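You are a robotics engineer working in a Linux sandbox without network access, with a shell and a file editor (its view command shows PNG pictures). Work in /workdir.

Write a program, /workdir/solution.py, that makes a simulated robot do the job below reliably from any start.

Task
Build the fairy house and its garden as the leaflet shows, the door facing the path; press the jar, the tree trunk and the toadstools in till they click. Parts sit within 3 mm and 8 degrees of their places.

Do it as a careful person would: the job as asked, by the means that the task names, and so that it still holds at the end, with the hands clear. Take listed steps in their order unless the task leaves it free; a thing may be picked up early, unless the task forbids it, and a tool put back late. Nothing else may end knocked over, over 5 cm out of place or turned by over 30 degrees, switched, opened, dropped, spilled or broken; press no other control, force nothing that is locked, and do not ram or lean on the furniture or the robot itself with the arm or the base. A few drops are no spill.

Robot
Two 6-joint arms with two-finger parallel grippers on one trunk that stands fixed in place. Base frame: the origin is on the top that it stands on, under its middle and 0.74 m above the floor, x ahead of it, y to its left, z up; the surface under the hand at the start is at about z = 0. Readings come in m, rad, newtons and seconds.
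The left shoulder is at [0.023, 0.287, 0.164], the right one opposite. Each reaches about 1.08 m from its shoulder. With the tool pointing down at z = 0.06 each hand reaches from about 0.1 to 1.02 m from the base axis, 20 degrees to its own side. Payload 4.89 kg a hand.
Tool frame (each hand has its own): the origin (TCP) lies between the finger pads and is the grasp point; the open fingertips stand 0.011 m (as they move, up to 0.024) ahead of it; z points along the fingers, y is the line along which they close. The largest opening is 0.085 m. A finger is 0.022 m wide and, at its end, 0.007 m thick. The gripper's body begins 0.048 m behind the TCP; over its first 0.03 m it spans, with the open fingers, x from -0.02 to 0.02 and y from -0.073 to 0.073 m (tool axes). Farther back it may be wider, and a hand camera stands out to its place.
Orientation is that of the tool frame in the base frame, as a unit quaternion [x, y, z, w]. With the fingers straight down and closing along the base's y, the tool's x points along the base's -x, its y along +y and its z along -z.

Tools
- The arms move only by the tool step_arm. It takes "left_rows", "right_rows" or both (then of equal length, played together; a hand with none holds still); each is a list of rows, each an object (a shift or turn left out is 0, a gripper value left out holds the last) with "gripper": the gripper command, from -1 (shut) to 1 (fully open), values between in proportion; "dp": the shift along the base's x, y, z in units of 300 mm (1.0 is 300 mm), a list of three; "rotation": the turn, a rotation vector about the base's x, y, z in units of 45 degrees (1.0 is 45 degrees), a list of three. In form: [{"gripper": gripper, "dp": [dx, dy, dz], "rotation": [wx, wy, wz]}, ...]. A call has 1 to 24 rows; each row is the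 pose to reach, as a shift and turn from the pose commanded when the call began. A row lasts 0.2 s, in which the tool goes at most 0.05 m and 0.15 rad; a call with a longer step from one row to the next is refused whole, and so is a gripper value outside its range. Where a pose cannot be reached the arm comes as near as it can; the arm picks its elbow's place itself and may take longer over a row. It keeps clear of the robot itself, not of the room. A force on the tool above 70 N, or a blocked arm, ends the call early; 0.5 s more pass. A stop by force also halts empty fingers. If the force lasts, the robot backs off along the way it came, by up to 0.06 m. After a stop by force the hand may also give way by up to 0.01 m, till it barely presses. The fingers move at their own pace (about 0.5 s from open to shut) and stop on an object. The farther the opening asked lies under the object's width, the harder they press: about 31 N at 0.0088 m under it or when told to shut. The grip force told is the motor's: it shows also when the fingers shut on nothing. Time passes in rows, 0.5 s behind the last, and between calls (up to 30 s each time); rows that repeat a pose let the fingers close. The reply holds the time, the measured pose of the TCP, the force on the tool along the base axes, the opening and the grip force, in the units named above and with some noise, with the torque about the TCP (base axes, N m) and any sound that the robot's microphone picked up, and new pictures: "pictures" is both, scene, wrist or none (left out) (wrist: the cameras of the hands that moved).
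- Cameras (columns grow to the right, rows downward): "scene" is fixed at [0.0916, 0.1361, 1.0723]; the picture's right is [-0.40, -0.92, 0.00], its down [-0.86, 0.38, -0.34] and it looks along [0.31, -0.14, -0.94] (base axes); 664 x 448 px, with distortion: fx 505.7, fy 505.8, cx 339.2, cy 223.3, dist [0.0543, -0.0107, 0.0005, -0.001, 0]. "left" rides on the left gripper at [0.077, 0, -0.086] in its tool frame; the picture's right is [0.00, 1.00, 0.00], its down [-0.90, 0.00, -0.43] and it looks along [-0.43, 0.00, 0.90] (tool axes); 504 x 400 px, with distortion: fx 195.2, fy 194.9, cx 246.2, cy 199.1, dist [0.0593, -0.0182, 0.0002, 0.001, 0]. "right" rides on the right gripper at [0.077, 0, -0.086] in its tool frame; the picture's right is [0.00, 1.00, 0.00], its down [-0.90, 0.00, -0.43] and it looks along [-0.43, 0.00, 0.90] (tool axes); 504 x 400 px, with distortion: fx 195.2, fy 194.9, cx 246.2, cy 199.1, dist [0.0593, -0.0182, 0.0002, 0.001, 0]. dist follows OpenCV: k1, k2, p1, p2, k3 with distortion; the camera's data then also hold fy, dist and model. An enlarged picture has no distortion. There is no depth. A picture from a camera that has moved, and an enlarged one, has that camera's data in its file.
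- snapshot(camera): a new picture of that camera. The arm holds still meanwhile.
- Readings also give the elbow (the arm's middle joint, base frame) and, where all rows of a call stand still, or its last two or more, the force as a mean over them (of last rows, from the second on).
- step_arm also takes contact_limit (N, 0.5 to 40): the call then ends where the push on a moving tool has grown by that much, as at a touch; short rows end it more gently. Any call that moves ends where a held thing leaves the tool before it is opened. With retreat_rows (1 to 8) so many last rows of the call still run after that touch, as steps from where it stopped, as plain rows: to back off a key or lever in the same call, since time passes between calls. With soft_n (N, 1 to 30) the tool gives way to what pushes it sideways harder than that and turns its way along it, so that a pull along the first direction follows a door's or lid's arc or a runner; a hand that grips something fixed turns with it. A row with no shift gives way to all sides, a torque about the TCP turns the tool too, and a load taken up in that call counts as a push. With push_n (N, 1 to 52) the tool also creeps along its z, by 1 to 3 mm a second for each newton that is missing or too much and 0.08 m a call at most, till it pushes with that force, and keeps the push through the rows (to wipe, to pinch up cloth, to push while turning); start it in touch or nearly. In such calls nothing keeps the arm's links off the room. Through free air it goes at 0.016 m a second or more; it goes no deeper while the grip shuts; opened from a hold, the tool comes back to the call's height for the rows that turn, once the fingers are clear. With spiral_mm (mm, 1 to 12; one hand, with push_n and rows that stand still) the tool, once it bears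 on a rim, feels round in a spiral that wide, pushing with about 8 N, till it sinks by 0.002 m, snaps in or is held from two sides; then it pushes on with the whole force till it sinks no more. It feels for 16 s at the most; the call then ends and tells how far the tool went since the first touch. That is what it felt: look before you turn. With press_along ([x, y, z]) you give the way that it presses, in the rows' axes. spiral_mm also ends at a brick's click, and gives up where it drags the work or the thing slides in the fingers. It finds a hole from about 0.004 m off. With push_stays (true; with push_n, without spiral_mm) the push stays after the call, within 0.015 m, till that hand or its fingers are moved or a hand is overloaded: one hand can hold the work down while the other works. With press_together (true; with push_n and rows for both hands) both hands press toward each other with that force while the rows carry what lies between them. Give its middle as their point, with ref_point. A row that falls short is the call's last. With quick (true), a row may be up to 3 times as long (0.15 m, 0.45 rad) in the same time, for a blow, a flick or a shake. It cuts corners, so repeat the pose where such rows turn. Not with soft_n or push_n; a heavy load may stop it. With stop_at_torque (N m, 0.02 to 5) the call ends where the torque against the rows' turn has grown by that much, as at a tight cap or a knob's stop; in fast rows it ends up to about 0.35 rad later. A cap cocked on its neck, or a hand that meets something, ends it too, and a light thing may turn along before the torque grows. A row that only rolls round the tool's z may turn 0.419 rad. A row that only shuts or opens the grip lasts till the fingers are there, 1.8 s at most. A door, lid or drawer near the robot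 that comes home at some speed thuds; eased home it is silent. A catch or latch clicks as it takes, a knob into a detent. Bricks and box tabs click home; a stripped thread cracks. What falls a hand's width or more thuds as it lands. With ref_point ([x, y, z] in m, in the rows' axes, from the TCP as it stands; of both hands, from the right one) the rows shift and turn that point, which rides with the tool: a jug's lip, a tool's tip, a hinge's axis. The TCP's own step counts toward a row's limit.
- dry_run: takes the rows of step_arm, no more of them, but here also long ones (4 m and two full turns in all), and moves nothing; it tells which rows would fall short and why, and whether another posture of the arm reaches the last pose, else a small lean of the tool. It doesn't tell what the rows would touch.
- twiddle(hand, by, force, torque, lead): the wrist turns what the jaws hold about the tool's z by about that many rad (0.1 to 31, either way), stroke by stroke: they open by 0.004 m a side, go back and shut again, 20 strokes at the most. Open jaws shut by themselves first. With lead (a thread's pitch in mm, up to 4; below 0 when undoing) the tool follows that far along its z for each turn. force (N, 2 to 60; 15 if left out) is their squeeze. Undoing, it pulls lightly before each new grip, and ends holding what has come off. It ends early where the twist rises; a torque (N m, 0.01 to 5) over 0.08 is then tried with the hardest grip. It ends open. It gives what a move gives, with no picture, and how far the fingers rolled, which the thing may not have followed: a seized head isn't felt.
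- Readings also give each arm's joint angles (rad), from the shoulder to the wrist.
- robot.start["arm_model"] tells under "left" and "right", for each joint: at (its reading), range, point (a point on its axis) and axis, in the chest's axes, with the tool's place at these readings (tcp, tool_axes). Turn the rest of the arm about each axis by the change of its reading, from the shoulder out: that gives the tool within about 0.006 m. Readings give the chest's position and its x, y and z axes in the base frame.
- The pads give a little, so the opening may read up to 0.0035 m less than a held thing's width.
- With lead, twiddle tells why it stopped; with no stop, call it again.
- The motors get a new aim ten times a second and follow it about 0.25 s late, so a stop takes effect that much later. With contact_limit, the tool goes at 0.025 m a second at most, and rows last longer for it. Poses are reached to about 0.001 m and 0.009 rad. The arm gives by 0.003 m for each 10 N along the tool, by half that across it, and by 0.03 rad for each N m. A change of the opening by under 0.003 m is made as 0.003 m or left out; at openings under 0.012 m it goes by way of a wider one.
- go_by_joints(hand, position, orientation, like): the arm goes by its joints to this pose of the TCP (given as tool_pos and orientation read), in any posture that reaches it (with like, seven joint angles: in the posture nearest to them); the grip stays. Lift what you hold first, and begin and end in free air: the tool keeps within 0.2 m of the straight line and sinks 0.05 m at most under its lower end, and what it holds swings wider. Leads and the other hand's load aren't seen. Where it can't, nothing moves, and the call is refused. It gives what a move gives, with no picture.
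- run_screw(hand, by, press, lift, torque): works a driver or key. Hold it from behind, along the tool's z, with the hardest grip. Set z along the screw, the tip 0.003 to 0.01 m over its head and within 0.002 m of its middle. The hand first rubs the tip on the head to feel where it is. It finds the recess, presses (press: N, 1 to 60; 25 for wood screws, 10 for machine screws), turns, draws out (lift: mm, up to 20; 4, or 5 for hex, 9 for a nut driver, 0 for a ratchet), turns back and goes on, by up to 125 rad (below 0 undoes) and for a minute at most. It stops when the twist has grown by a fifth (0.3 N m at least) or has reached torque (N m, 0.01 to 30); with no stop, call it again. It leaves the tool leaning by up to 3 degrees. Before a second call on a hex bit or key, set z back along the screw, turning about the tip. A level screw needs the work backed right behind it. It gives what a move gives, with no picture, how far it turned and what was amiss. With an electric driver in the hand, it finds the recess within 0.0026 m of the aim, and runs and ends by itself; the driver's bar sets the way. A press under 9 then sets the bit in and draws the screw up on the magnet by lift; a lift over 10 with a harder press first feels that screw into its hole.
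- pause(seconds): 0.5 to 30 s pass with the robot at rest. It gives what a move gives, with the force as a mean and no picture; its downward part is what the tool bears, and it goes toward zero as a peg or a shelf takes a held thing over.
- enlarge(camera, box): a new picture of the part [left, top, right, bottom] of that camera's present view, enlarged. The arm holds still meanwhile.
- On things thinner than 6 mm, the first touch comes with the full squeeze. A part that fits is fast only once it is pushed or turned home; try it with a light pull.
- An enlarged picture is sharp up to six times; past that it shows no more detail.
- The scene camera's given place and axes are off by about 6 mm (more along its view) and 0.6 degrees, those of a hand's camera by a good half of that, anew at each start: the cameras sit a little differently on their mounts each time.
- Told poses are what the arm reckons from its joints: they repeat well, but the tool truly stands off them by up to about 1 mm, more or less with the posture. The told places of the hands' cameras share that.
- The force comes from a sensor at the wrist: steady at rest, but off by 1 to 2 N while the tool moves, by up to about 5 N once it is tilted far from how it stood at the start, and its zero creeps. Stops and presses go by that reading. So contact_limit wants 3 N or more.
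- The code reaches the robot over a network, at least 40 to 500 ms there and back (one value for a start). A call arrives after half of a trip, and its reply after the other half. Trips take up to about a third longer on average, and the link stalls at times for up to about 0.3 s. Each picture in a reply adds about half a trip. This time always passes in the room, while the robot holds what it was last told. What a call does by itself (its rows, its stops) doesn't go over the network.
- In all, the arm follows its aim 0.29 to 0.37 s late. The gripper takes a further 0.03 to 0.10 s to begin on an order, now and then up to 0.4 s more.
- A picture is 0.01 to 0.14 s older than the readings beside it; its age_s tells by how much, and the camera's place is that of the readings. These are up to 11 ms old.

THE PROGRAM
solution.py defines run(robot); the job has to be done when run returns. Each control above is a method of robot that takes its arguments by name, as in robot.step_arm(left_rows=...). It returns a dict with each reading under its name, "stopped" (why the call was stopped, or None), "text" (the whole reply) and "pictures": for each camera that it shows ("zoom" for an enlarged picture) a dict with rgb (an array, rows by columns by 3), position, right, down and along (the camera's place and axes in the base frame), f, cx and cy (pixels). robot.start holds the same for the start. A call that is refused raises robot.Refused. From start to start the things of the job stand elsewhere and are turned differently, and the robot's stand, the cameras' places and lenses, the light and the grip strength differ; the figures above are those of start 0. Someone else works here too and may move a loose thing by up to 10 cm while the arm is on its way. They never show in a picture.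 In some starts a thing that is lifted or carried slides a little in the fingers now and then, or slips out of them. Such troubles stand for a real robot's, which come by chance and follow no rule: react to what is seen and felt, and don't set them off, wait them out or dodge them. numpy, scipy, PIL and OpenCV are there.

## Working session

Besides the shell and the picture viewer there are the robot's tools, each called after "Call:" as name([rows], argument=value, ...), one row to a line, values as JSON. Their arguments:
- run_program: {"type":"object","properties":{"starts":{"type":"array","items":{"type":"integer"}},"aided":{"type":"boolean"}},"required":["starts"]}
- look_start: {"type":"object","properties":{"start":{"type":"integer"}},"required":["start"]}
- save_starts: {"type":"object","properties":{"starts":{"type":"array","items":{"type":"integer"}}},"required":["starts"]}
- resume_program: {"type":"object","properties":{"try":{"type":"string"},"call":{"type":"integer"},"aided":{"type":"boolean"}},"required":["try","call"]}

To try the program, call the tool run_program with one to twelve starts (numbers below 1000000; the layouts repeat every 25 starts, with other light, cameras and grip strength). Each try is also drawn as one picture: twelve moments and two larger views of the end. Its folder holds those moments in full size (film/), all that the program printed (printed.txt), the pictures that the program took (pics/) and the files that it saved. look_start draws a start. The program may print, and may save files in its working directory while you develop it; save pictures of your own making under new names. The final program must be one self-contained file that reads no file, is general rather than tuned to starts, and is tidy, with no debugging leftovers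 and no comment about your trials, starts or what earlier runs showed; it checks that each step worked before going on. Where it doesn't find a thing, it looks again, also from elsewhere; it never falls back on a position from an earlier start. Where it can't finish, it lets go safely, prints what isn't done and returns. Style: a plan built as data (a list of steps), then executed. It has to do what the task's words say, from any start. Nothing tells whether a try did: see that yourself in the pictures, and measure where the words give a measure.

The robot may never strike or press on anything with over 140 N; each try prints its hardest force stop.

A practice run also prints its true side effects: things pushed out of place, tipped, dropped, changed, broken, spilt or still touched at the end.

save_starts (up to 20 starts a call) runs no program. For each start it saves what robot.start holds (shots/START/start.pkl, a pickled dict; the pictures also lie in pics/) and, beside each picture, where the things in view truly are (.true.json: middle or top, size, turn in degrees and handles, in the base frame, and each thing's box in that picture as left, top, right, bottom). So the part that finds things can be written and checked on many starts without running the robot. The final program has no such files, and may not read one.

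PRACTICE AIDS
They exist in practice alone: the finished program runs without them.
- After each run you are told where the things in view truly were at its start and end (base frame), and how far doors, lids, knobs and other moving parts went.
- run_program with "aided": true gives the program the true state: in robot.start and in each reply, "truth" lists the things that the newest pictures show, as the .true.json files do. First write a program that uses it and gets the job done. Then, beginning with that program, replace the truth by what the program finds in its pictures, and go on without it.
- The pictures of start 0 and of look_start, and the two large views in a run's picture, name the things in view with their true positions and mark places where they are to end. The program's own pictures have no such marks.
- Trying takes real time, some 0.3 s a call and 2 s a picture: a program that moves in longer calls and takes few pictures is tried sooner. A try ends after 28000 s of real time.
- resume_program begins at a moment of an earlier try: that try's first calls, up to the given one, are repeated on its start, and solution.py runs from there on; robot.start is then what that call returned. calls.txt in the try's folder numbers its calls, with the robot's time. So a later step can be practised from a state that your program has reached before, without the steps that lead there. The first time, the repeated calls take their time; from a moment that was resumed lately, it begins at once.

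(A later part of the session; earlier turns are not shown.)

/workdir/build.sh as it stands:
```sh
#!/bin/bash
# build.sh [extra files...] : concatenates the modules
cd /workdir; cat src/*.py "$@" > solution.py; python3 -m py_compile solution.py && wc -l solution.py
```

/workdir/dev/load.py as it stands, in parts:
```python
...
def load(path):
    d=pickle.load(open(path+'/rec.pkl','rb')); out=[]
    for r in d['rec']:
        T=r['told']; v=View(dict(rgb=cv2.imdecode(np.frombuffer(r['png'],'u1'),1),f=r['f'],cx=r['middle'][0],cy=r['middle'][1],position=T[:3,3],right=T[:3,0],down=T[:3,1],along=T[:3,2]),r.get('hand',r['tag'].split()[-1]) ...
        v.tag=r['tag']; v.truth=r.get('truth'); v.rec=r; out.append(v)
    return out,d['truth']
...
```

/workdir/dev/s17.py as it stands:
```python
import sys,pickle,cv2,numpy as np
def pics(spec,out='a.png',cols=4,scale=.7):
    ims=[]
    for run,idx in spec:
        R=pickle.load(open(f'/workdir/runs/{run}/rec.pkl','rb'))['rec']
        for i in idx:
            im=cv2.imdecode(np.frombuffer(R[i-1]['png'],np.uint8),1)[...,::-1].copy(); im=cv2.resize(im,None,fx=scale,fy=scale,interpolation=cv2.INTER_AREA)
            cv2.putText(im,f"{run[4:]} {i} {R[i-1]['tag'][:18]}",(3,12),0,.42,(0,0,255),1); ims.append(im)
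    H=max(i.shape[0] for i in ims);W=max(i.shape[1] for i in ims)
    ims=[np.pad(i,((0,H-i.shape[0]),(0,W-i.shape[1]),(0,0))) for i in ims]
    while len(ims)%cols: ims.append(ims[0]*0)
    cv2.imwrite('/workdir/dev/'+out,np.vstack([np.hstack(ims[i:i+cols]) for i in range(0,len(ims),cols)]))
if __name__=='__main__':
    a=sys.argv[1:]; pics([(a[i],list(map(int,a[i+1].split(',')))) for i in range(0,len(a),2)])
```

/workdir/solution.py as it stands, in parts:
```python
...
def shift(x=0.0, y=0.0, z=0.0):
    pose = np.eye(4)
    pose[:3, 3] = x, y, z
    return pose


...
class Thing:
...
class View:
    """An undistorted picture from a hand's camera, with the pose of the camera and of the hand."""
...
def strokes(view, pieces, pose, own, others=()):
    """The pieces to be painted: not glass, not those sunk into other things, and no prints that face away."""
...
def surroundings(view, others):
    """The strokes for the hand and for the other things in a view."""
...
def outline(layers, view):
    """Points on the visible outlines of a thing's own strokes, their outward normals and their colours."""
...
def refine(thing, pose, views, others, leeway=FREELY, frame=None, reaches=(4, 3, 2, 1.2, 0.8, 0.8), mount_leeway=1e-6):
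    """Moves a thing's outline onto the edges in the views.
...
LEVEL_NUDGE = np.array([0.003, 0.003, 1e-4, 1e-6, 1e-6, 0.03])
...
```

View /workdir/dev/a.png

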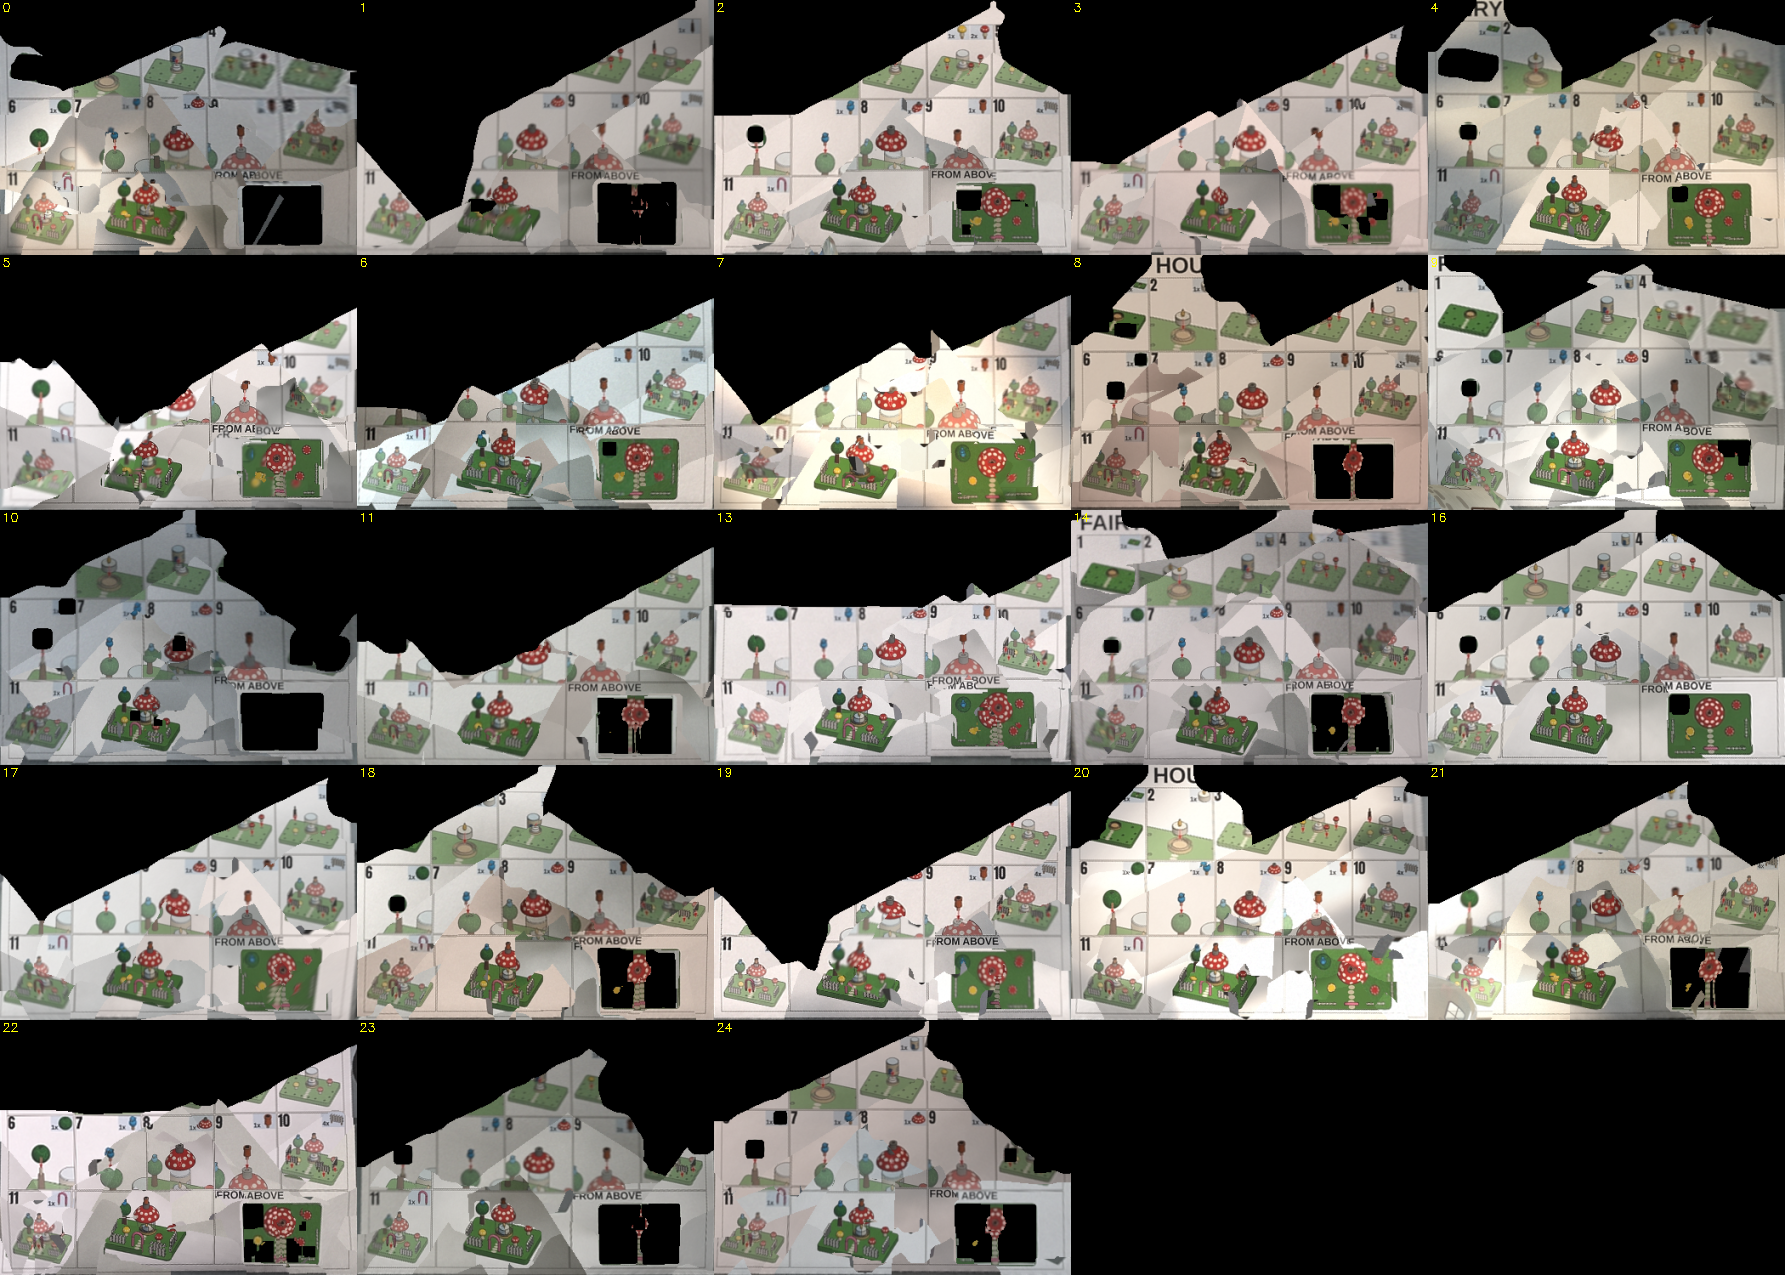

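```bash
cd /workdir/dev; cat s24.py | head -40; cat > s43.py <<'EOF'
from s24 import *
import solution as S
for run in ['024_start26','024_start43','024_start28','024_start49']:
    R=pickle.load(open(f'/workdir/runs/{run}/rec.pkl','rb'))['rec']
    idx=[i for i,r in enumerate(R) if r['tag'].startswith('track') and R[i-1]['tag'].startswith('in_hand') and 'slab' not in r['tag']]
    for i in idx:
        r=R[i]; T=r['told']
        v=View(dict(rgb=cv2.imdecode(np.frombuffer(r['png'],'u1'),1),f=r['f'],cx=r['middle'][0],cy=r['middle'][1],position=T[:3,3],right=T[:3,0],down=T[:3,1],along=T[:3,2]),r['hand'],inv(T)@r['camera'],r['tool'],r['opening'])
        th={}
        for n,k,p in r['things']:
            if p is not None: th[n]=Thing(n,k); th[n].pose=p
        host=th.pop(r['tag'][6:]); hn=R[i-1]['tag'][8:]
        kind=[k for n,k,p in r['things'] if n==hn][0]; h=Thing(hn,kind)
        c=[t for t in R[i-1]['truth'] if t['name'].split()[-1]==hn.split()[-1]][0]; h.pose=shift(*c['centre'])@shift(*-h.middle)
        o=[*th.values(),h]
        n=len(outline(surroundings(v,o)+strokes(v,host.pieces,host.pose,True,o),v)[0])
        f=refine(host,host.pose,[v],o,LEVEL_NUDGE,reaches=(3,2,1.2,.8,.8)); print(run,i+1,r['tag'],n,round(f.support,2),f.hidden)
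EOF
python3 s43.py
```

```text
from load import *
def loadsome(run,idx):
    R=pickle.load(open(f'/workdir/runs/{run}/rec.pkl','rb'))['rec']; out=[]
    for i in idx:
        r=R[i-1]; T=r['told']; v=View(dict(rgb=cv2.imdecode(np.frombuffer(r['png'],'u1'),1),f=r['f'],cx=r['middle'][0],cy=r['middle'][1],position=T[:3,3],right=T[:3,0],down=T[:3,1],along=T[:3,2]),r['hand'],inv(T)@r['camera'],r['tool'],r['opening']); v.rec=r; v.truth=r['truth']; out.append(v)
    return out
def room_at(run,i):
    R=pickle.load(open(f'/workdir/runs/{run}/rec.pkl','rb'))['rec']
    return Room([Thing(n,k,p) for n,k,p in R[i-1]['things']])
if __name__=='__main__':
  ims=[]
  for run,idx in (('016_start2',(84,85)),('016_start2',(90,91)),('016_start13',(103,104))):
    V=loadsome(run,idx); room=room_at(run,idx[-1]+1); th=room.things['bird']; others=room.known(th); res=[]
    for roll in range(0,360,15):
        f=refine(th,th.pose@turn('z',roll),V,others,FREELY,reaches=np.geomspace(3,.8,7)); sc=agreement(th,f.pose,V,others)
        res.append((sc+.6*f.support,sc,f.support,heading(f.pose[2,:3]),f.pose))
    print(run,[t['yaw'] for t in V[-1].truth if 'bird' in t['name']],' '.join('%.2f/%.2f/%.0f'%r[1:4] for r in sorted(res,key=lambda r:-r[0])[:9]))
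    best=max(res,key=lambda r:r[0])[-1]
    for v in V: ims.append(draw(v,th,best,others,(255,0,0),k=2)[200:600,300:700])
  montage(ims,3)
024_start26 71 track tree trunk 0 0.0 True
024_start26 82 track tree trunk 0 0.0 True
024_start26 93 track tree trunk 0 0.0 True
024_start26 104 track tree trunk 131 0.97 False
024_start26 117 track tree crown 113 0.74 False
024_start26 124 track jar 13 0.28 True
024_start26 132 track roof 67 0.76 False
024_start43 94 track tree trunk 66 0.92 False
024_start43 113 track tree crown 174 0.79 False
024_start43 132 track jar 14 0.1 True
024_start43 143 track roof 230 0.78 False
024_start28 81 track tree trunk 85 0.84 False
024_start28 88 track tree crown 173 0.69 False
024_start28 104 track jar 33 0.78 False
024_start28 112 track roof 201 0.84 False
024_start49 107 track tree trunk 45 1.0 False
024_start49 114 track tree crown 189 0.77 False
024_start49 121 track jar 24 0.62 False
024_start49 129 track roof 233 0.89 False
```

```bash
cd /workdir; ./build.sh dev/rec.py; cd dev; OPENBLAS_NUM_THREADS=1 timeout 550 python3 fake.py 8 2>&1 | tail -4
```

```text
2086 solution.py
== start 8 19
The fairy house and its garden are built.
141 pictures, t 842.0999999999998 cpu 254
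calls 392
```

Call:
run_program(starts=[50,29,30,33,34,36,37,63,39,40,45,71], aided=true)

```text
start 50: the program ran to its end; ended at 896 s after 517 calls; force stops 0; side effects: none; picture: runs/026_start50/film.png
truly, at the start (base frame, m): garden slab middle [0.428, 0.013, 0.016], turned -91.0 degrees; small electric candle middle [0.326, 0.21, 0.037], turned -3.0 degrees; spotted roof middle [0.414, 0.331, 0.043], turned 96.0 degrees; chimney pot middle [0.263, 0.373, 0.022], turned 119.0 degrees; tree crown middle [0.301, 0.331, 0.037], turned 96.0 degrees; little bird middle [0.337, 0.281, 0.024], turned -84.0 degrees; picket fence middle [0.262, -0.221, 0.029], turned -91.0 degrees; picket fence middle [0.26, -0.315, 0.029], turned -91.0 degrees; picket fence middle [0.317, -0.223, 0.029], turned -91.0 degrees; picket fence middle [0.315, -0.316, 0.029], turned -91.0 degrees; garden arch middle [0.436, -0.272, 0.042], turned -91.0 degrees; cottage jar middle [0.444, 0.233, 0.047], turned 136.0 degrees; tree trunk middle [0.378, 0.21, 0.043], turned 96.0 degrees; toadstool middle [0.307, -0.152, 0.01], turned 124.0 degrees; toadstool middle [0.504, -0.231, 0.01], turned -46.0 degrees; toadstool middle [0.374, -0.333, 0.028], turned 89.0 degrees
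truly, at the end (base frame, m): garden slab middle [0.428, 0.013, 0.016], turned -91.0 degrees; small electric candle middle [0.458, 0.013, 0.047], turned -13.0 degrees; spotted roof middle [0.458, 0.013, 0.117], turned 53.0 degrees; chimney pot middle [0.458, 0.013, 0.146], turned 79.0 degrees; tree crown middle [0.484, 0.098, 0.081], turned 55.0 degrees; little bird middle [0.485, 0.098, 0.106], turned -91.0 degrees; picket fence middle [0.413, -0.094, 0.033], turned -1.0 degrees; picket fence middle [0.359, -0.058, 0.033], turned -90.0 degrees; picket fence middle [0.416, 0.12, 0.033], turned -1.0 degrees; picket fence middle [0.361, 0.086, 0.033], turned -91.0 degrees; garden arch middle [0.36, 0.014, 0.046], turned -91.0 degrees; cottage jar middle [0.458, 0.013, 0.061], turned -92.0 degrees; tree trunk middle [0.483, 0.098, 0.047], turned 84.0 degrees; toadstool middle [0.48, -0.066, 0.032], turned 179.0 degrees; toadstool middle [0.406, -0.045, 0.032], turned -83.0 degrees; toadstool middle [0.407, 0.072, 0.032], turned 155.0 degrees
The fairy house and its garden are built.
135 pictures, t 896.1 cpu 156

start 29: the program ran to its end; ended at 1058 s after 557 calls; force stops 0; side effects: none; picture: runs/026_start29/film.png
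truly, at the start (base frame, m): garden slab middle [0.356, 0.038, 0.016], turned -95.0 degrees; small electric candle middle [0.281, 0.274, 0.037], turned -52.0 degrees; spotted roof middle [0.381, 0.38, 0.043], turned 94.0 degrees; chimney pot middle [0.228, 0.318, 0.022], turned 94.0 degrees; tree crown middle [0.269, 0.384, 0.037], turned 94.0 degrees; little bird middle [0.303, 0.333, 0.024], turned -86.0 degrees; picket fence middle [0.225, -0.168, 0.029], turned -90.0 degrees; picket fence middle [0.225, -0.262, 0.029], turned -90.0 degrees; picket fence middle [0.28, -0.168, 0.029], turned -90.0 degrees; picket fence middle [0.28, -0.262, 0.029], turned -90.0 degrees; garden arch middle [0.4, -0.215, 0.042], turned -90.0 degrees; cottage jar middle [0.441, 0.24, 0.047], turned -16.0 degrees; tree trunk middle [0.342, 0.26, 0.043], turned 94.0 degrees; toadstool middle [0.385, -0.349, 0.01], turned 107.0 degrees; toadstool middle [0.34, -0.215, 0.028], turned 90.0 degrees; toadstool middle [0.209, -0.352, 0.01], turned -95.0 degrees
truly, at the end (base frame, m): garden slab middle [0.356, 0.038, 0.016], turned -95.0 degrees; small electric candle middle [0.385, 0.036, 0.047], turned -85.0 degrees; spotted roof middle [0.385, 0.036, 0.117], turned 39.0 degrees; chimney pot middle [0.385, 0.036, 0.146], turned 16.0 degrees; tree crown middle [0.417, 0.119, 0.081], turned 58.0 degrees; little bird middle [0.418, 0.119, 0.106], turned -94.0 degrees; picket fence middle [0.333, -0.068, 0.033], turned 175.0 degrees; picket fence middle [0.282, -0.029, 0.033], turned -95.0 degrees; picket fence middle [0.294, 0.115, 0.033], turned -95.0 degrees; picket fence middle [0.351, 0.146, 0.033], turned -5.0 degrees; garden arch middle [0.288, 0.043, 0.046], turned -95.0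 degrees; cottage jar middle [0.386, 0.035, 0.061], turned -95.0 degrees; tree trunk middle [0.417, 0.119, 0.047], turned 82.0 degrees; toadstool middle [0.403, -0.045, 0.032], turned -135.0 degrees; toadstool middle [0.33, -0.018, 0.032], turned 115.0 degrees; toadstool middle [0.339, 0.097, 0.032], turned -159.0 degrees
The fairy house and its garden are built.
139 pictures, t 1057.8 cpu 157

start 30: the program ran to its end; ended at 854 s after 486 calls; force stops 0; side effects: none; picture: runs/026_start30/film.png
truly, at the start (base frame, m): garden slab middle [0.427, 0.097, 0.016], turned -92.0 degrees; small electric candle middle [0.315, 0.269, 0.037], turned -151.0 degrees; spotted roof middle [0.431, 0.408, 0.043], turned 94.0 degrees; chimney pot middle [0.278, 0.344, 0.022], turned 94.0 degrees; tree crown middle [0.318, 0.411, 0.037], turned 94.0 degrees; little bird middle [0.353, 0.36, 0.024], turned -86.0 degrees; picket fence middle [0.274, -0.129, 0.029], turned -84.0 degrees; picket fence middle [0.284, -0.222, 0.029], turned -84.0 degrees; picket fence middle [0.329, -0.123, 0.029], turned -84.0 degrees; picket fence middle [0.339, -0.216, 0.029], turned -84.0 degrees; garden arch middle [0.453, -0.156, 0.042], turned -84.0 degrees; cottage jar middle [0.451, 0.317, 0.057], turned -51.0 degrees; tree trunk middle [0.393, 0.288, 0.043], turned 94.0 degrees; toadstool middle [0.386, -0.101, 0.028], turned 96.0 degrees; toadstool middle [0.393, -0.163, 0.028], turned 96.0 degrees; toadstool middle [0.4, -0.224, 0.028], turned 96.0 degrees
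truly, at the end (base frame, m): garden slab middle [0.427, 0.097, 0.016], turned -92.0 degrees; small electric candle middle [0.457, 0.097, 0.047], turned -170.0 degrees; spotted roof middle [0.457, 0.096, 0.117], turned 58.0 degrees; chimney pot middle [0.457, 0.097, 0.146], turned 63.0 degrees; tree crown middle [0.484, 0.181, 0.081], turned 57.0 degrees; little bird middle [0.486, 0.181, 0.106], turned -92.0 degrees; picket fence middle [0.41, -0.01, 0.033], turned 178.0 degrees; picket fence middle [0.357, 0.027, 0.033], turned -92.0 degrees; picket fence middle [0.361, 0.171, 0.033], turned -92.0 degrees; picket fence middle [0.416, 0.204, 0.033], turned -1.0 degrees; garden arch middle [0.359, 0.099, 0.046], turned -92.0 degrees; cottage jar middle [0.457, 0.096, 0.061], turned -91.0 degrees; tree trunk middle [0.484, 0.181, 0.047], turned 78.0 degrees; toadstool middle [0.478, 0.017, 0.032], turned 106.0 degrees; toadstool middle [0.403, 0.04, 0.032], turned 111.0 degrees; toadstool middle [0.407, 0.156, 0.032], turned 137.0 degrees
The fairy house and its garden are built.
129 pictures, t 853.5 cpu 154

start 33: the program ran to its end; ended at 1346 s after 683 calls; force stops 0; side effects: none; picture: runs/026_start33/film.png
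truly, at the start (base frame, m): garden slab middle [0.395, 0.15, 0.016], turned -90.0 degrees; small electric candle middle [0.331, 0.403, 0.037], turned 10.0 degrees; spotted roof middle [0.434, 0.477, 0.043], turned 82.0 degrees; chimney pot middle [0.339, 0.324, 0.008], turned 172.0 degrees; tree crown middle [0.325, 0.504, 0.037], turned 82.0 degrees; little bird middle [0.348, 0.447, 0.024], turned -98.0 degrees; picket fence middle [0.275, -0.068, 0.029], turned -90.0 degrees; picket fence middle [0.275, -0.162, 0.029], turned -90.0 degrees; picket fence middle [0.33, -0.068, 0.029], turned -90.0 degrees; picket fence middle [0.33, -0.162, 0.029], turned -90.0 degrees; garden arch middle [0.45, -0.115, 0.042], turned -90.0 degrees; cottage jar middle [0.457, 0.335, 0.047], turned 131.0 degrees; tree trunk middle [0.371, 0.368, 0.043], turned 82.0 degrees; toadstool middle [0.361, 0.015, 0.022], turned 67.0 degrees; toadstool middle [0.495, -0.046, 0.01], turned -68.0 degrees; toadstool middle [0.4, -0.233, 0.01], turned -122.0 degrees
truly, at the end (base frame, m): garden slab middle [0.395, 0.15, 0.016], turned -90.0 degrees; small electric candle middle [0.424, 0.15, 0.047], turned -47.0 degrees; spotted roof middle [0.425, 0.151, 0.117], turned 32.0 degrees; chimney pot middle [0.425, 0.151, 0.146], turned -128.0 degrees; tree crown middle [0.449, 0.237, 0.081], turned 35.0 degrees; little bird middle [0.449, 0.238, 0.106], turned -90.0 degrees; picket fence middle [0.381, 0.043, 0.033], turned -180.0 degrees; picket fence middle [0.327, 0.078, 0.033], turned -90.0 degrees; picket fence middle [0.381, 0.257, 0.033], turned 0.0 degrees; picket fence middle [0.327, 0.222, 0.033], turned -90.0 degrees; garden arch middle [0.327, 0.15, 0.046], turned -90.0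 degrees; cottage jar middle [0.425, 0.15, 0.061], turned -90.0 degrees; tree trunk middle [0.449, 0.237, 0.047], turned 52.0 degrees; toadstool middle [0.448, 0.072, 0.032], turned 44.0 degrees; toadstool middle [0.373, 0.092, 0.032], turned 56.0 degrees; toadstool middle [0.373, 0.208, 0.032], turned -69.0 degrees
yellow toadstool: the fingers closed to 36 mm on the yellow toadstool, which is not as planned; trying again
front red toadstool: stopped in row 4 (right hand): the held thing left the tool; the commanded pose is now the measured one; trying again
The fairy house and its garden are built.
167 pictures, t 1345.7 cpu 324

start 34: the program ran to its end; ended at 999 s after 576 calls; force stops 0; side effects: none; picture: runs/026_start34/film.png
truly, at the start (base frame, m): garden slab middle [0.365, -0.058, 0.016], turned -85.0 degrees; small electric candle middle [0.243, 0.191, 0.037], turned 87.0 degrees; spotted roof middle [0.377, 0.262, 0.043], turned 90.0 degrees; chimney pot middle [0.23, 0.089, 0.008], turned -18.0 degrees; tree crown middle [0.265, 0.273, 0.037], turned 90.0 degrees; little bird middle [0.256, 0.325, 0.017], turned 139.0 degrees; picket fence middle [0.225, -0.268, 0.029], turned -90.0 degrees; picket fence middle [0.225, -0.362, 0.029], turned -90.0 degrees; picket fence middle [0.28, -0.268, 0.029], turned -90.0 degrees; picket fence middle [0.28, -0.362, 0.029], turned -90.0 degrees; garden arch middle [0.4, -0.315, 0.042], turned -90.0 degrees; cottage jar middle [0.485, 0.17, 0.029], turned -2.0 degrees; tree trunk middle [0.33, 0.145, 0.043], turned 90.0 degrees; toadstool middle [0.54, -0.332, 0.01], turned 49.0 degrees; toadstool middle [0.34, -0.315, 0.028], turned 90.0 degrees; toadstool middle [0.452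, -0.347, 0.01], turned -72.0 degrees
truly, at the end (base frame, m): garden slab middle [0.365, -0.058, 0.016], turned -85.0 degrees; spotted roof middle [0.395, -0.055, 0.117], turned 53.0 degrees; chimney pot middle [0.395, -0.055, 0.146], turned -78.0 degrees; tree crown middle [0.412, 0.032, 0.081], turned 62.0 degrees; little bird middle [0.413, 0.032, 0.106], turned -85.0 degrees; picket fence middle [0.303, -0.135, 0.033], turned -85.0 degrees; picket fence middle [0.36, -0.166, 0.033], turned -176.0 degrees; picket fence middle [0.343, 0.047, 0.033], turned 5.0 degrees; picket fence middle [0.292, 0.008, 0.033], turned -85.0 degrees; garden arch middle [0.297, -0.063, 0.046], turned -85.0 degrees; cottage jar middle [0.395, -0.056, 0.061], turned -86.0 degrees; tree trunk middle [0.412, 0.032, 0.047], turned 84.0 degrees; toadstool middle [0.424, -0.132, 0.032], turned -166.0 degrees; toadstool middle [0.348, -0.118, 0.032], turned 130.0 degrees; toadstool middle [0.339, -0.002, 0.032], turned -139.0 degrees; yellow t-shirt middle [0.533, 0.52, 0.032], its own corners (two of the hem, then the upper outer ends) [[0.454, 0.515, 0.001], [0.526, 0.523, 0.001], [0.582, 0.421, 0.001], [0.478, 0.597, 0.001]], the middle of its top edge [0.617, 0.496, 0.005], 21% lying open
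The fairy house and its garden are built.
146 pictures, t 999.1 cpu 187

start 36: the program ran to its end; ended at 1393 s after 775 calls; force stops 0; side effects: none; picture: runs/026_start36/film.png
truly, at the start (base frame, m): garden slab middle [0.392, 0.04, 0.016], turned 179.0 degrees; small electric candle middle [0.323, 0.33, 0.037], turned -32.0 degrees; spotted roof middle [0.419, 0.424, 0.043], turned 89.0 degrees; chimney pot middle [0.261, 0.375, 0.022], turned 89.0 degrees; tree crown middle [0.307, 0.437, 0.037], turned 89.0 degrees; little bird middle [0.347, 0.251, 0.017], turned -126.0 degrees; picket fence middle [0.275, -0.118, 0.029], turned -90.0 degrees; picket fence middle [0.275, -0.212, 0.029], turned -90.0 degrees; picket fence middle [0.33, -0.118, 0.029], turned -90.0 degrees; picket fence middle [0.33, -0.212, 0.029], turned -90.0 degrees; garden arch middle [0.45, -0.165, 0.042], turned -90.0 degrees; cottage jar middle [0.46, 0.292, 0.047], turned 149.0 degrees; tree trunk middle [0.37, 0.308, 0.043], turned 89.0 degrees; toadstool middle [0.39, -0.103, 0.028], turned 90.0 degrees; toadstool middle [0.466, -0.308, 0.01], turned 6.0 degrees; toadstool middle [0.402, -0.282, 0.01], turned -39.0 degrees
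truly, at the end (base frame, m): garden slab middle [0.392, 0.04, 0.016], turned 179.0 degrees; spotted roof middle [0.392, 0.011, 0.118], turned 24.0 degrees; chimney pot middle [0.392, 0.01, 0.147], turned 41.0 degrees; tree crown middle [0.477, -0.016, 0.081], turned 19.0 degrees; little bird middle [0.477, -0.017, 0.106], turned 179.0 degrees; picket fence middle [0.286, 0.056, 0.033], turned -91.0 degrees; picket fence middle [0.322, 0.109, 0.033], turned -1.0 degrees; picket fence middle [0.5, 0.052, 0.033], turned -91.0 degrees; picket fence middle [0.465, 0.107, 0.033], turned -1.0 degrees; garden arch middle [0.394, 0.108, 0.046], turned -1.0 degrees; cottage jar middle [0.392, 0.01, 0.062], turned -175.0 degrees; tree trunk middle [0.477, -0.016, 0.047], turned 58.0 degrees; toadstool middle [0.335, 0.063, 0.032], turned 101.0 degrees; toadstool middle [0.314, -0.012, 0.032], turned 56.0 degrees; toadstool middle [0.451, 0.061, 0.032], turned -90.0 degrees; yellow t-shirt middle [0.583, 0.669, 0.032], its own corners (two of the hem, then the upper outer ends) [[0.504, 0.665, 0.001], [0.576, 0.673, 0.001], [0.632, 0.571, 0.001], [0.528, 0.746, 0.001]], the middle of its top edge [0.667, 0.646, 0.005], 21% lying open
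yellow toadstool: the yellow toadstool has slid too far for its seat; trying again
The fairy house and its garden are built.
195 pictures, t 1392.5 cpu 192

start 37: the program ran to its end; ended at 53 s after 27 calls; force stops 0; side effects: none; picture: runs/026_start37/film.png
truly, at the start (base frame, m): garden slab middle [0.4, 0.055, 0.016], turned -87.0 degrees; small electric candle middle [0.281, 0.226, 0.037], turned 175.0 degrees; spotted roof middle [0.427, 0.362, 0.043], turned 90.0 degrees; chimney pot middle [0.27, 0.31, 0.022], turned 90.0 degrees; tree crown middle [0.315, 0.373, 0.037], turned 90.0 degrees; little bird middle [0.349, 0.424, 0.017], turned 178.0 degrees; picket fence middle [0.275, -0.168, 0.029], turned -90.0 degrees; picket fence middle [0.275, -0.262, 0.029], turned -90.0 degrees; picket fence middle [0.33, -0.168, 0.029], turned -90.0 degrees; picket fence middle [0.33, -0.262, 0.029], turned -90.0 degrees; garden arch middle [0.45, -0.215, 0.042], turned -90.0 degrees; cottage jar middle [0.486, 0.263, 0.047], turned -27.0 degrees; tree trunk middle [0.38, 0.245, 0.043], turned 90.0 degrees; toadstool middle [0.39, -0.153, 0.028], turned 90.0 degrees; toadstool middle [0.471, -0.094, 0.01], turned 36.0 degrees; toadstool middle [0.286, -0.337, 0.01], turned 89.0 degrees
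truly, at the end (base frame, m): garden slab middle [0.4, 0.055, 0.016], turned -87.0 degrees; small electric candle middle [0.281, 0.226, 0.037], turned 175.0 degrees; spotted roof middle [0.427, 0.362, 0.043], turned 90.0 degrees; chimney pot middle [0.27, 0.31, 0.022], turned 90.0 degrees; tree crown middle [0.315, 0.373, 0.037], turned 90.0 degrees; little bird middle [0.349, 0.424, 0.017], turned 178.0 degrees; picket fence middle [0.275, -0.168, 0.029], turned -90.0 degrees; picket fence middle [0.275, -0.262, 0.029], turned -90.0 degrees; picket fence middle [0.33, -0.168, 0.029], turned -90.0 degrees; picket fence middle [0.33, -0.262, 0.029], turned -90.0 degrees; garden arch middle [0.45, -0.215, 0.042], turned -90.0 degrees; cottage jar middle [0.486, 0.263, 0.047], turned -27.0 degrees; tree trunk middle [0.38, 0.245, 0.043], turned 90.0 degrees; toadstool middle [0.39, -0.153, 0.028], turned 90.0 degrees; toadstool middle [0.471, -0.094, 0.01], turned 36.0 degrees; toadstool middle [0.286, -0.337, 0.01], turned 89.0 degrees
Stopped: there is no free way for the arm. Not done: candle, jar, yellow toadstool, front red toadstool, back red toadstool, tree trunk, tree crown, bird, roof, chimney pot, left side fence, left front fence, right front fence, right side fence, arch
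11 pictures, t 52.9 cpu 13

start 63: the program ran to its end; ended at 1070 s after 605 calls; force stops 0; side effects: none; picture: runs/026_start63/film.png
truly, at the start (base frame, m): garden slab middle [0.448, 0.099, 0.016], turned 89.0 degrees; small electric candle middle [0.237, 0.274, 0.037], turned 94.0 degrees; spotted roof middle [0.384, 0.414, 0.043], turned 91.0 degrees; chimney pot middle [0.329, 0.252, 0.015], turned -14.0 degrees; tree crown middle [0.272, 0.424, 0.037], turned 91.0 degrees; little bird middle [0.286, 0.485, 0.008], turned -146.0 degrees; picket fence middle [0.275, -0.118, 0.029], turned -90.0 degrees; picket fence middle [0.275, -0.212, 0.029], turned -90.0 degrees; picket fence middle [0.33, -0.118, 0.029], turned -90.0 degrees; picket fence middle [0.33, -0.212, 0.029], turned -90.0 degrees; garden arch middle [0.45, -0.165, 0.042], turned -90.0 degrees; cottage jar middle [0.434, 0.317, 0.047], turned 0.0 degrees; tree trunk middle [0.338, 0.296, 0.043], turned 91.0 degrees; toadstool middle [0.437, -0.052, 0.01], turned 12.0 degrees; toadstool middle [0.364, -0.326, 0.01], turned -38.0 degrees; toadstool middle [0.39, -0.227, 0.028], turned 90.0 degrees
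truly, at the end (base frame, m): garden slab middle [0.448, 0.099, 0.016], turned 89.0 degrees; spotted roof middle [0.417, 0.1, 0.117], turned 42.0 degrees; chimney pot middle [0.417, 0.1, 0.146], turned -30.0 degrees; tree crown middle [0.392, 0.013, 0.081], turned 30.0 degrees; little bird middle [0.391, 0.013, 0.106], turned 89.0 degrees; picket fence middle [0.464, 0.206, 0.033], turned 179.0 degrees; picket fence middle [0.518, 0.17, 0.033], turned -91.0 degrees; picket fence middle [0.515, 0.026, 0.033], turned -91.0 degrees; picket fence middle [0.46, -0.008, 0.033], turned -1.0 degrees; garden arch middle [0.516, 0.098, 0.046], turned -91.0 degrees; cottage jar middle [0.418, 0.1, 0.061], turned 88.0 degrees; tree trunk middle [0.392, 0.014, 0.047], turned 49.0 degrees; toadstool middle [0.471, 0.157, 0.032], turned 103.0 degrees; toadstool middle [0.397, 0.178, 0.032], turned 3.0 degrees; toadstool middle [0.469, 0.041, 0.032], turned 106.0 degrees; yellow t-shirt middle [0.583, 0.669, 0.032], its own corners (two of the hem, then the upper outer ends) [[0.504, 0.665, 0.001], [0.576, 0.673, 0.001], [0.632, 0.571, 0.001], [0.528, 0.746, 0.001]], the middle of its top edge [0.667, 0.646, 0.005], 21% lying open
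The fairy house and its garden are built.
152 pictures, t 1069.9 cpu 159

start 39: the program ran to its end; ended at 1074 s after 533 calls; force stops 0; side effects: none; picture: runs/026_start39/film.png
truly, at the start (base frame, m): garden slab middle [0.332, 0.059, 0.016], turned -91.0 degrees; small electric candle middle [0.215, 0.219, 0.037], turned 90.0 degrees; spotted roof middle [0.35, 0.361, 0.043], turned 91.0 degrees; chimney pot middle [0.211, 0.436, 0.008], turned 174.0 degrees; tree crown middle [0.238, 0.371, 0.037], turned 91.0 degrees; little bird middle [0.27, 0.318, 0.024], turned -89.0 degrees; picket fence middle [0.175, -0.168, 0.029], turned -90.0 degrees; picket fence middle [0.175, -0.262, 0.029], turned -90.0 degrees; picket fence middle [0.23, -0.168, 0.029], turned -90.0 degrees; picket fence middle [0.23, -0.262, 0.029], turned -90.0 degrees; garden arch middle [0.35, -0.215, 0.042], turned -90.0 degrees; cottage jar middle [0.364, 0.269, 0.057], turned -54.0 degrees; tree trunk middle [0.305, 0.243, 0.043], turned 91.0 degrees; toadstool middle [0.238, -0.342, 0.01], turned -64.0 degrees; toadstool middle [0.366, -0.348, 0.01], turned -46.0 degrees; toadstool middle [0.241, -0.1, 0.01], turned -152.0 degrees
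truly, at the end (base frame, m): garden slab middle [0.332, 0.059, 0.016], turned -91.0 degrees; small electric candle middle [0.362, 0.059, 0.047], turned 70.0 degrees; spotted roof middle [0.363, 0.059, 0.117], turned 42.0 degrees; chimney pot middle [0.363, 0.059, 0.146], turned -6.0 degrees; tree crown middle [0.389, 0.143, 0.081], turned 59.0 degrees; little bird middle [0.39, 0.143, 0.106], turned -91.0 degrees; picket fence middle [0.263, -0.011, 0.033], turned -91.0 degrees; picket fence middle [0.316, -0.047, 0.033], turned 179.0 degrees; picket fence middle [0.266, 0.133, 0.033], turned -91.0 degrees; picket fence middle [0.321, 0.167, 0.033], turned -2.0 degrees; garden arch middle [0.264, 0.061, 0.046], turned -91.0 degrees; cottage jar middle [0.362, 0.058, 0.061], turned -91.0 degrees; tree trunk middle [0.388, 0.144, 0.047], turned 80.0 degrees; toadstool middle [0.384, -0.02, 0.032], turned 173.0 degrees; toadstool middle [0.309, 0.002, 0.032], turned -75.0 degrees; toadstool middle [0.312, 0.118, 0.032], turned -145.0 degrees
The fairy house and its garden are built.
139 pictures, t 1073.6 cpu 164

start 40: the program ran to its end; ended at 134 s after 61 calls; force stops 0; side effects: none; picture: runs/026_start40/film.png
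truly, at the start (base frame, m): garden slab middle [0.295, 0.0, 0.016], turned -90.0 degrees; small electric candle middle [0.19, 0.237, 0.037], turned -53.0 degrees; spotted roof middle [0.327, 0.312, 0.043], turned 90.0 degrees; chimney pot middle [0.233, 0.138, 0.008], turned 1.0 degrees; tree crown middle [0.215, 0.323, 0.037], turned 90.0 degrees; little bird middle [0.338, 0.413, 0.017], turned 73.0 degrees; picket fence middle [0.164, -0.207, 0.029], turned -90.0 degrees; picket fence middle [0.164, -0.301, 0.029], turned -90.0 degrees; picket fence middle [0.219, -0.207, 0.029], turned -90.0 degrees; picket fence middle [0.219, -0.301, 0.029], turned -90.0 degrees; garden arch middle [0.339, -0.255, 0.042], turned -90.0 degrees; cottage jar middle [0.367, 0.184, 0.047], turned 106.0 degrees; tree trunk middle [0.28, 0.195, 0.043], turned 90.0 degrees; toadstool middle [0.279, -0.192, 0.028], turned 90.0 degrees; toadstool middle [0.39, -0.274, 0.01], turned 50.0 degrees; toadstool middle [0.384, -0.146, 0.01], turned 88.0 degrees
truly, at the end (base frame, m): garden slab middle [0.295, 0.0, 0.016], turned -90.0 degrees; small electric candle middle [0.19, 0.237, 0.037], turned -53.0 degrees; spotted roof middle [0.327, 0.312, 0.043], turned 90.0 degrees; chimney pot middle [0.233, 0.138, 0.008], turned 1.0 degrees; tree crown middle [0.215, 0.323, 0.037], turned 90.0 degrees; picket fence middle [0.164, -0.207, 0.029], turned -90.0 degrees; picket fence middle [0.164, -0.301, 0.029], turned -90.0 degrees; picket fence middle [0.219, -0.207, 0.029], turned -90.0 degrees; picket fence middle [0.219, -0.301, 0.029], turned -90.0 degrees; garden arch middle [0.339, -0.255, 0.042], turned -90.0 degrees; cottage jar middle [0.362, 0.189, 0.047], turned 104.0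 degrees; tree trunk middle [0.28, 0.195, 0.043], turned 90.0 degrees; toadstool middle [0.279, -0.192, 0.028], turned 90.0 degrees; toadstool middle [0.39, -0.274, 0.01], turned 50.0 degrees; toadstool middle [0.384, -0.146, 0.01], turned 88.0 degrees; yellow t-shirt middle [0.483, 0.569, 0.032], its own corners (two of the hem, then the upper outer ends) [[0.404, 0.565, 0.001], [0.476, 0.573, 0.001], [0.532, 0.471, 0.001], [0.428, 0.646, 0.001]], the middle of its top edge [0.567, 0.546, 0.005], 21% lying open
Stopped: the slab and the leaflet are not to be seen. Not done: candle, jar, yellow toadstool, front red toadstool, back red toadstool, tree trunk, tree crown, bird, roof, chimney pot, left side fence, left front fence, right front fence, right side fence, arch
18 pictures, t 133.9 cpu 28

start 45: the program ran to its end; ended at 903 s after 502 calls; force stops 0; side effects: none; picture: runs/026_start45/film.png
truly, at the start (base frame, m): garden slab middle [0.345, 0.05, 0.016], turned -90.0 degrees; small electric candle middle [0.214, 0.261, 0.037], turned 157.0 degrees; spotted roof middle [0.377, 0.362, 0.043], turned 90.0 degrees; chimney pot middle [0.22, 0.31, 0.022], turned 90.0 degrees; tree crown middle [0.265, 0.373, 0.037], turned 90.0 degrees; little bird middle [0.399, 0.201, 0.017], turned -170.0 degrees; picket fence middle [0.225, -0.168, 0.029], turned -90.0 degrees; picket fence middle [0.225, -0.262, 0.029], turned -90.0 degrees; picket fence middle [0.28, -0.168, 0.029], turned -90.0 degrees; picket fence middle [0.28, -0.262, 0.029], turned -90.0 degrees; garden arch middle [0.4, -0.215, 0.042], turned -90.0 degrees; cottage jar middle [0.39, 0.27, 0.057], turned -55.0 degrees; tree trunk middle [0.33, 0.245, 0.043],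 turned 90.0 degrees; toadstool middle [0.491, -0.175, 0.01], turned -126.0 degrees; toadstool middle [0.325, -0.098, 0.01], turned 22.0 degrees; toadstool middle [0.34, -0.277, 0.028], turned 90.0 degrees
truly, at the end (base frame, m): garden slab middle [0.345, 0.05, 0.016], turned -90.0 degrees; small electric candle middle [0.375, 0.05, 0.047], turned 144.0 degrees; spotted roof middle [0.374, 0.05, 0.117], turned 41.0 degrees; chimney pot middle [0.374, 0.05, 0.146], turned 62.0 degrees; tree crown middle [0.4, 0.136, 0.081], turned 68.0 degrees; little bird middle [0.401, 0.136, 0.106], turned -90.0 degrees; picket fence middle [0.331, -0.057, 0.033], turned -180.0 degrees; picket fence middle [0.277, 0.122, 0.033], turned -90.0 degrees; picket fence middle [0.277, -0.022, 0.033], turned -90.0 degrees; picket fence middle [0.331, 0.157, 0.033], turned 0.0 degrees; garden arch middle [0.277, 0.05, 0.046], turned -90.0 degrees; cottage jar middle [0.375, 0.05, 0.061], turned -89.0 degrees; tree trunk middle [0.399, 0.136, 0.047], turned 74.0 degrees; toadstool middle [0.398, -0.028, 0.032], turned -51.0 degrees; toadstool middle [0.323, -0.008, 0.032], turned -29.0 degrees; toadstool middle [0.323, 0.108, 0.032], turned 151.0 degrees
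The fairy house and its garden are built.
133 pictures, t 902.9 cpu 155

start 71: the program ran to its end; ended at 1329 s after 651 calls; force stops 0; side effects: none; picture: runs/026_start71/film.png
truly, at the start (base frame, m): garden slab middle [0.4, 0.058, 0.016], turned -88.0 degrees; small electric candle middle [0.276, 0.216, 0.037], turned -89.0 degrees; spotted roof middle [0.426, 0.357, 0.043], turned 91.0 degrees; chimney pot middle [0.27, 0.302, 0.022], turned 91.0 degrees; tree crown middle [0.314, 0.366, 0.037], turned 91.0 degrees; little bird middle [0.366, 0.43, 0.009], turned -156.0 degrees; picket fence middle [0.263, -0.174, 0.029], turned -90.0 degrees; picket fence middle [0.263, -0.268, 0.029], turned -90.0 degrees; picket fence middle [0.318, -0.174, 0.029], turned -90.0 degrees; picket fence middle [0.318, -0.268, 0.029], turned -90.0 degrees; garden arch middle [0.438, -0.22, 0.042], turned -90.0 degrees; cottage jar middle [0.441, 0.266, 0.057], turned -54.0 degrees; tree trunk middle [0.382, 0.239, 0.043], turned 91.0 degrees; toadstool middle [0.317, -0.103, 0.01], turned -94.0 degrees; toadstool middle [0.464, -0.108, 0.01], turned -118.0 degrees; toadstool middle [0.461, -0.335, 0.01], turned -131.0 degrees
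truly, at the end (base frame, m): garden slab middle [0.401, 0.058, 0.016], turned -88.0 degrees; spotted roof middle [0.431, 0.059, 0.117], turned 45.0 degrees; chimney pot middle [0.431, 0.058, 0.146], turned 46.0 degrees; tree crown middle [0.451, 0.146, 0.081], turned 54.0 degrees; little bird middle [0.452, 0.146, 0.106], turned -87.0 degrees; picket fence middle [0.391, -0.05, 0.033], turned -178.0 degrees; picket fence middle [0.336, -0.017, 0.033], turned -87.0 degrees; picket fence middle [0.329, 0.127, 0.033], turned -88.0 degrees; picket fence middle [0.382, 0.164, 0.033], turned 3.0 degrees; garden arch middle [0.333, 0.055, 0.046], turned -88.0 degrees; cottage jar middle [0.43, 0.059, 0.061], turned -85.0 degrees; tree trunk middle [0.451, 0.146, 0.047], turned 79.0 degrees; toadstool middle [0.381, -0.001, 0.032], turned -158.0 degrees; toadstool middle [0.457, -0.018, 0.032], turned -177.0 degrees; toadstool middle [0.376, 0.115, 0.032], turned -129.0 degrees; yellow t-shirt middle [0.583, 0.619, 0.032], its own corners (two of the hem, then the upper outer ends) [[0.504, 0.615, 0.001], [0.576, 0.623, 0.001], [0.632, 0.521, 0.001], [0.528, 0.696, 0.001]], the middle of its top edge [0.667, 0.596, 0.005], 21% lying open
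bird: the fingers met something on their way to the bird; trying again
The fairy house and its garden are built.
164 pictures, t 1329.1 cpu 187
```

```bash
cd /workdir/dev; cut -c1-170 ../runs/026_start37/log.txt | head -30; echo; cut -c1-170 ../runs/026_start40/log.txt | head -40; python3 s17.py 026_start37 1,2,3,4,5,6,7,8 026_start40 1,2,3,4,5,6,7,8
```

```text
  17.8     hunch slab 0.91 [398.0, 55.6, 16.0] tilt 0 dir -79 yaw -87
  17.8     hunch leaflet 0.29 [614.2, -46.7, 132.5] tilt 0 dir 20 yaw -91
  24.6     hunch slab 0.90 [398.3, 55.0, 16.0] tilt 0 dir -65 yaw -87
  24.6     hunch leaflet 0.36 [614.0, -42.9, 132.5] tilt 0 dir -85 yaw -90
  40.9     hunch slab 0.86 [400.4, 54.6, 16.0] tilt 0 dir -82 yaw -87
  40.9 calibrate left 4 sup 0.92 [1.4, -1.0, 4.1, 0.2, -0.0, 0.2] [400.0, 54.8, 16.0] tilt 0 dir -70 yaw -87 | err [0.0, -0.2, 0.0] true tilt 0 yaw -87.0
  52.9   ! calibrate there is no free way for the arm
  52.9   ! map_the_table there is no free way for the arm
  52.9   ! find_slab there is no free way for the arm
  52.9   ! map_the_table there is no free way for the arm
  52.9   ! find_slab there is no free way for the arm
  52.9   ! map_the_table there is no free way for the arm

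  18.2     hunch slab 0.81 [302.2, -4.7, 16.0] tilt 0 dir 141 yaw -90
  18.2     hunch leaflet 0.19 [502.2, 45.8, 132.5] tilt 0 dir 64 yaw -81
  26.7     hunch slab 0.79 [302.2, 1.2, 16.0] tilt 0 dir -128 yaw -90
  26.7     hunch leaflet 0.19 [492.2, 92.4, 132.5] tilt 0 dir 51 yaw -80
  45.5     hunch slab 0.78 [301.6, 0.3, 16.0] tilt 0 dir -133 yaw -91
  45.5     hunch leaflet 0.27 [500.6, 47.3, 132.5] tilt 0 dir 113 yaw -80
  45.5   ! find_slab the slab and the leaflet are not to be seen
  45.5   ! map_the_table the slab and the leaflet are not to be seen
  54.6     hunch slab 0.82 [298.4, 2.5, 16.0] tilt 0 dir -147 yaw -90
  54.6     hunch leaflet 0.20 [448.0, -177.5, 132.5] tilt 0 dir -120 yaw -91
  75.0     hunch slab 0.81 [300.2, 2.8, 16.0] tilt 0 dir -114 yaw -91
  75.0     hunch leaflet 0.20 [492.1, 58.0, 132.5] tilt 0 dir 89 yaw -79
  83.5     hunch slab 0.81 [300.2, 2.8, 16.0] tilt 0 dir -116 yaw -91
  83.5     hunch leaflet 0.20 [492.1, 58.0, 132.5] tilt 0 dir 92 yaw -79
  83.5   ! find_slab the slab and the leaflet are not to be seen
  83.5   ! map_the_table the slab and the leaflet are not to be seen
  91.5     hunch slab 0.88 [302.2, -2.8, 16.0] tilt 0 dir -151 yaw -90
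  91.5     hunch leaflet 0.16 [475.9, 177.5, 132.5] tilt 0 dir -44 yaw -79
  98.3     hunch slab 0.88 [301.9, -2.7, 16.0] tilt 0 dir -140 yaw -90
  98.3     hunch leaflet 0.15 [476.0, 177.1, 132.5] tilt 0 dir -24 yaw -80
 122.1     hunch slab 0.85 [301.6, -2.8, 16.0] tilt 0 dir -156 yaw -90
 122.1     hunch leaflet 0.18 [475.7, 181.5, 132.5] tilt 0 dir -109 yaw -81
 122.1   ! find_slab the slab and the leaflet are not to be seen
 122.1   ! map_the_table the slab and the leaflet are not to be seen
```

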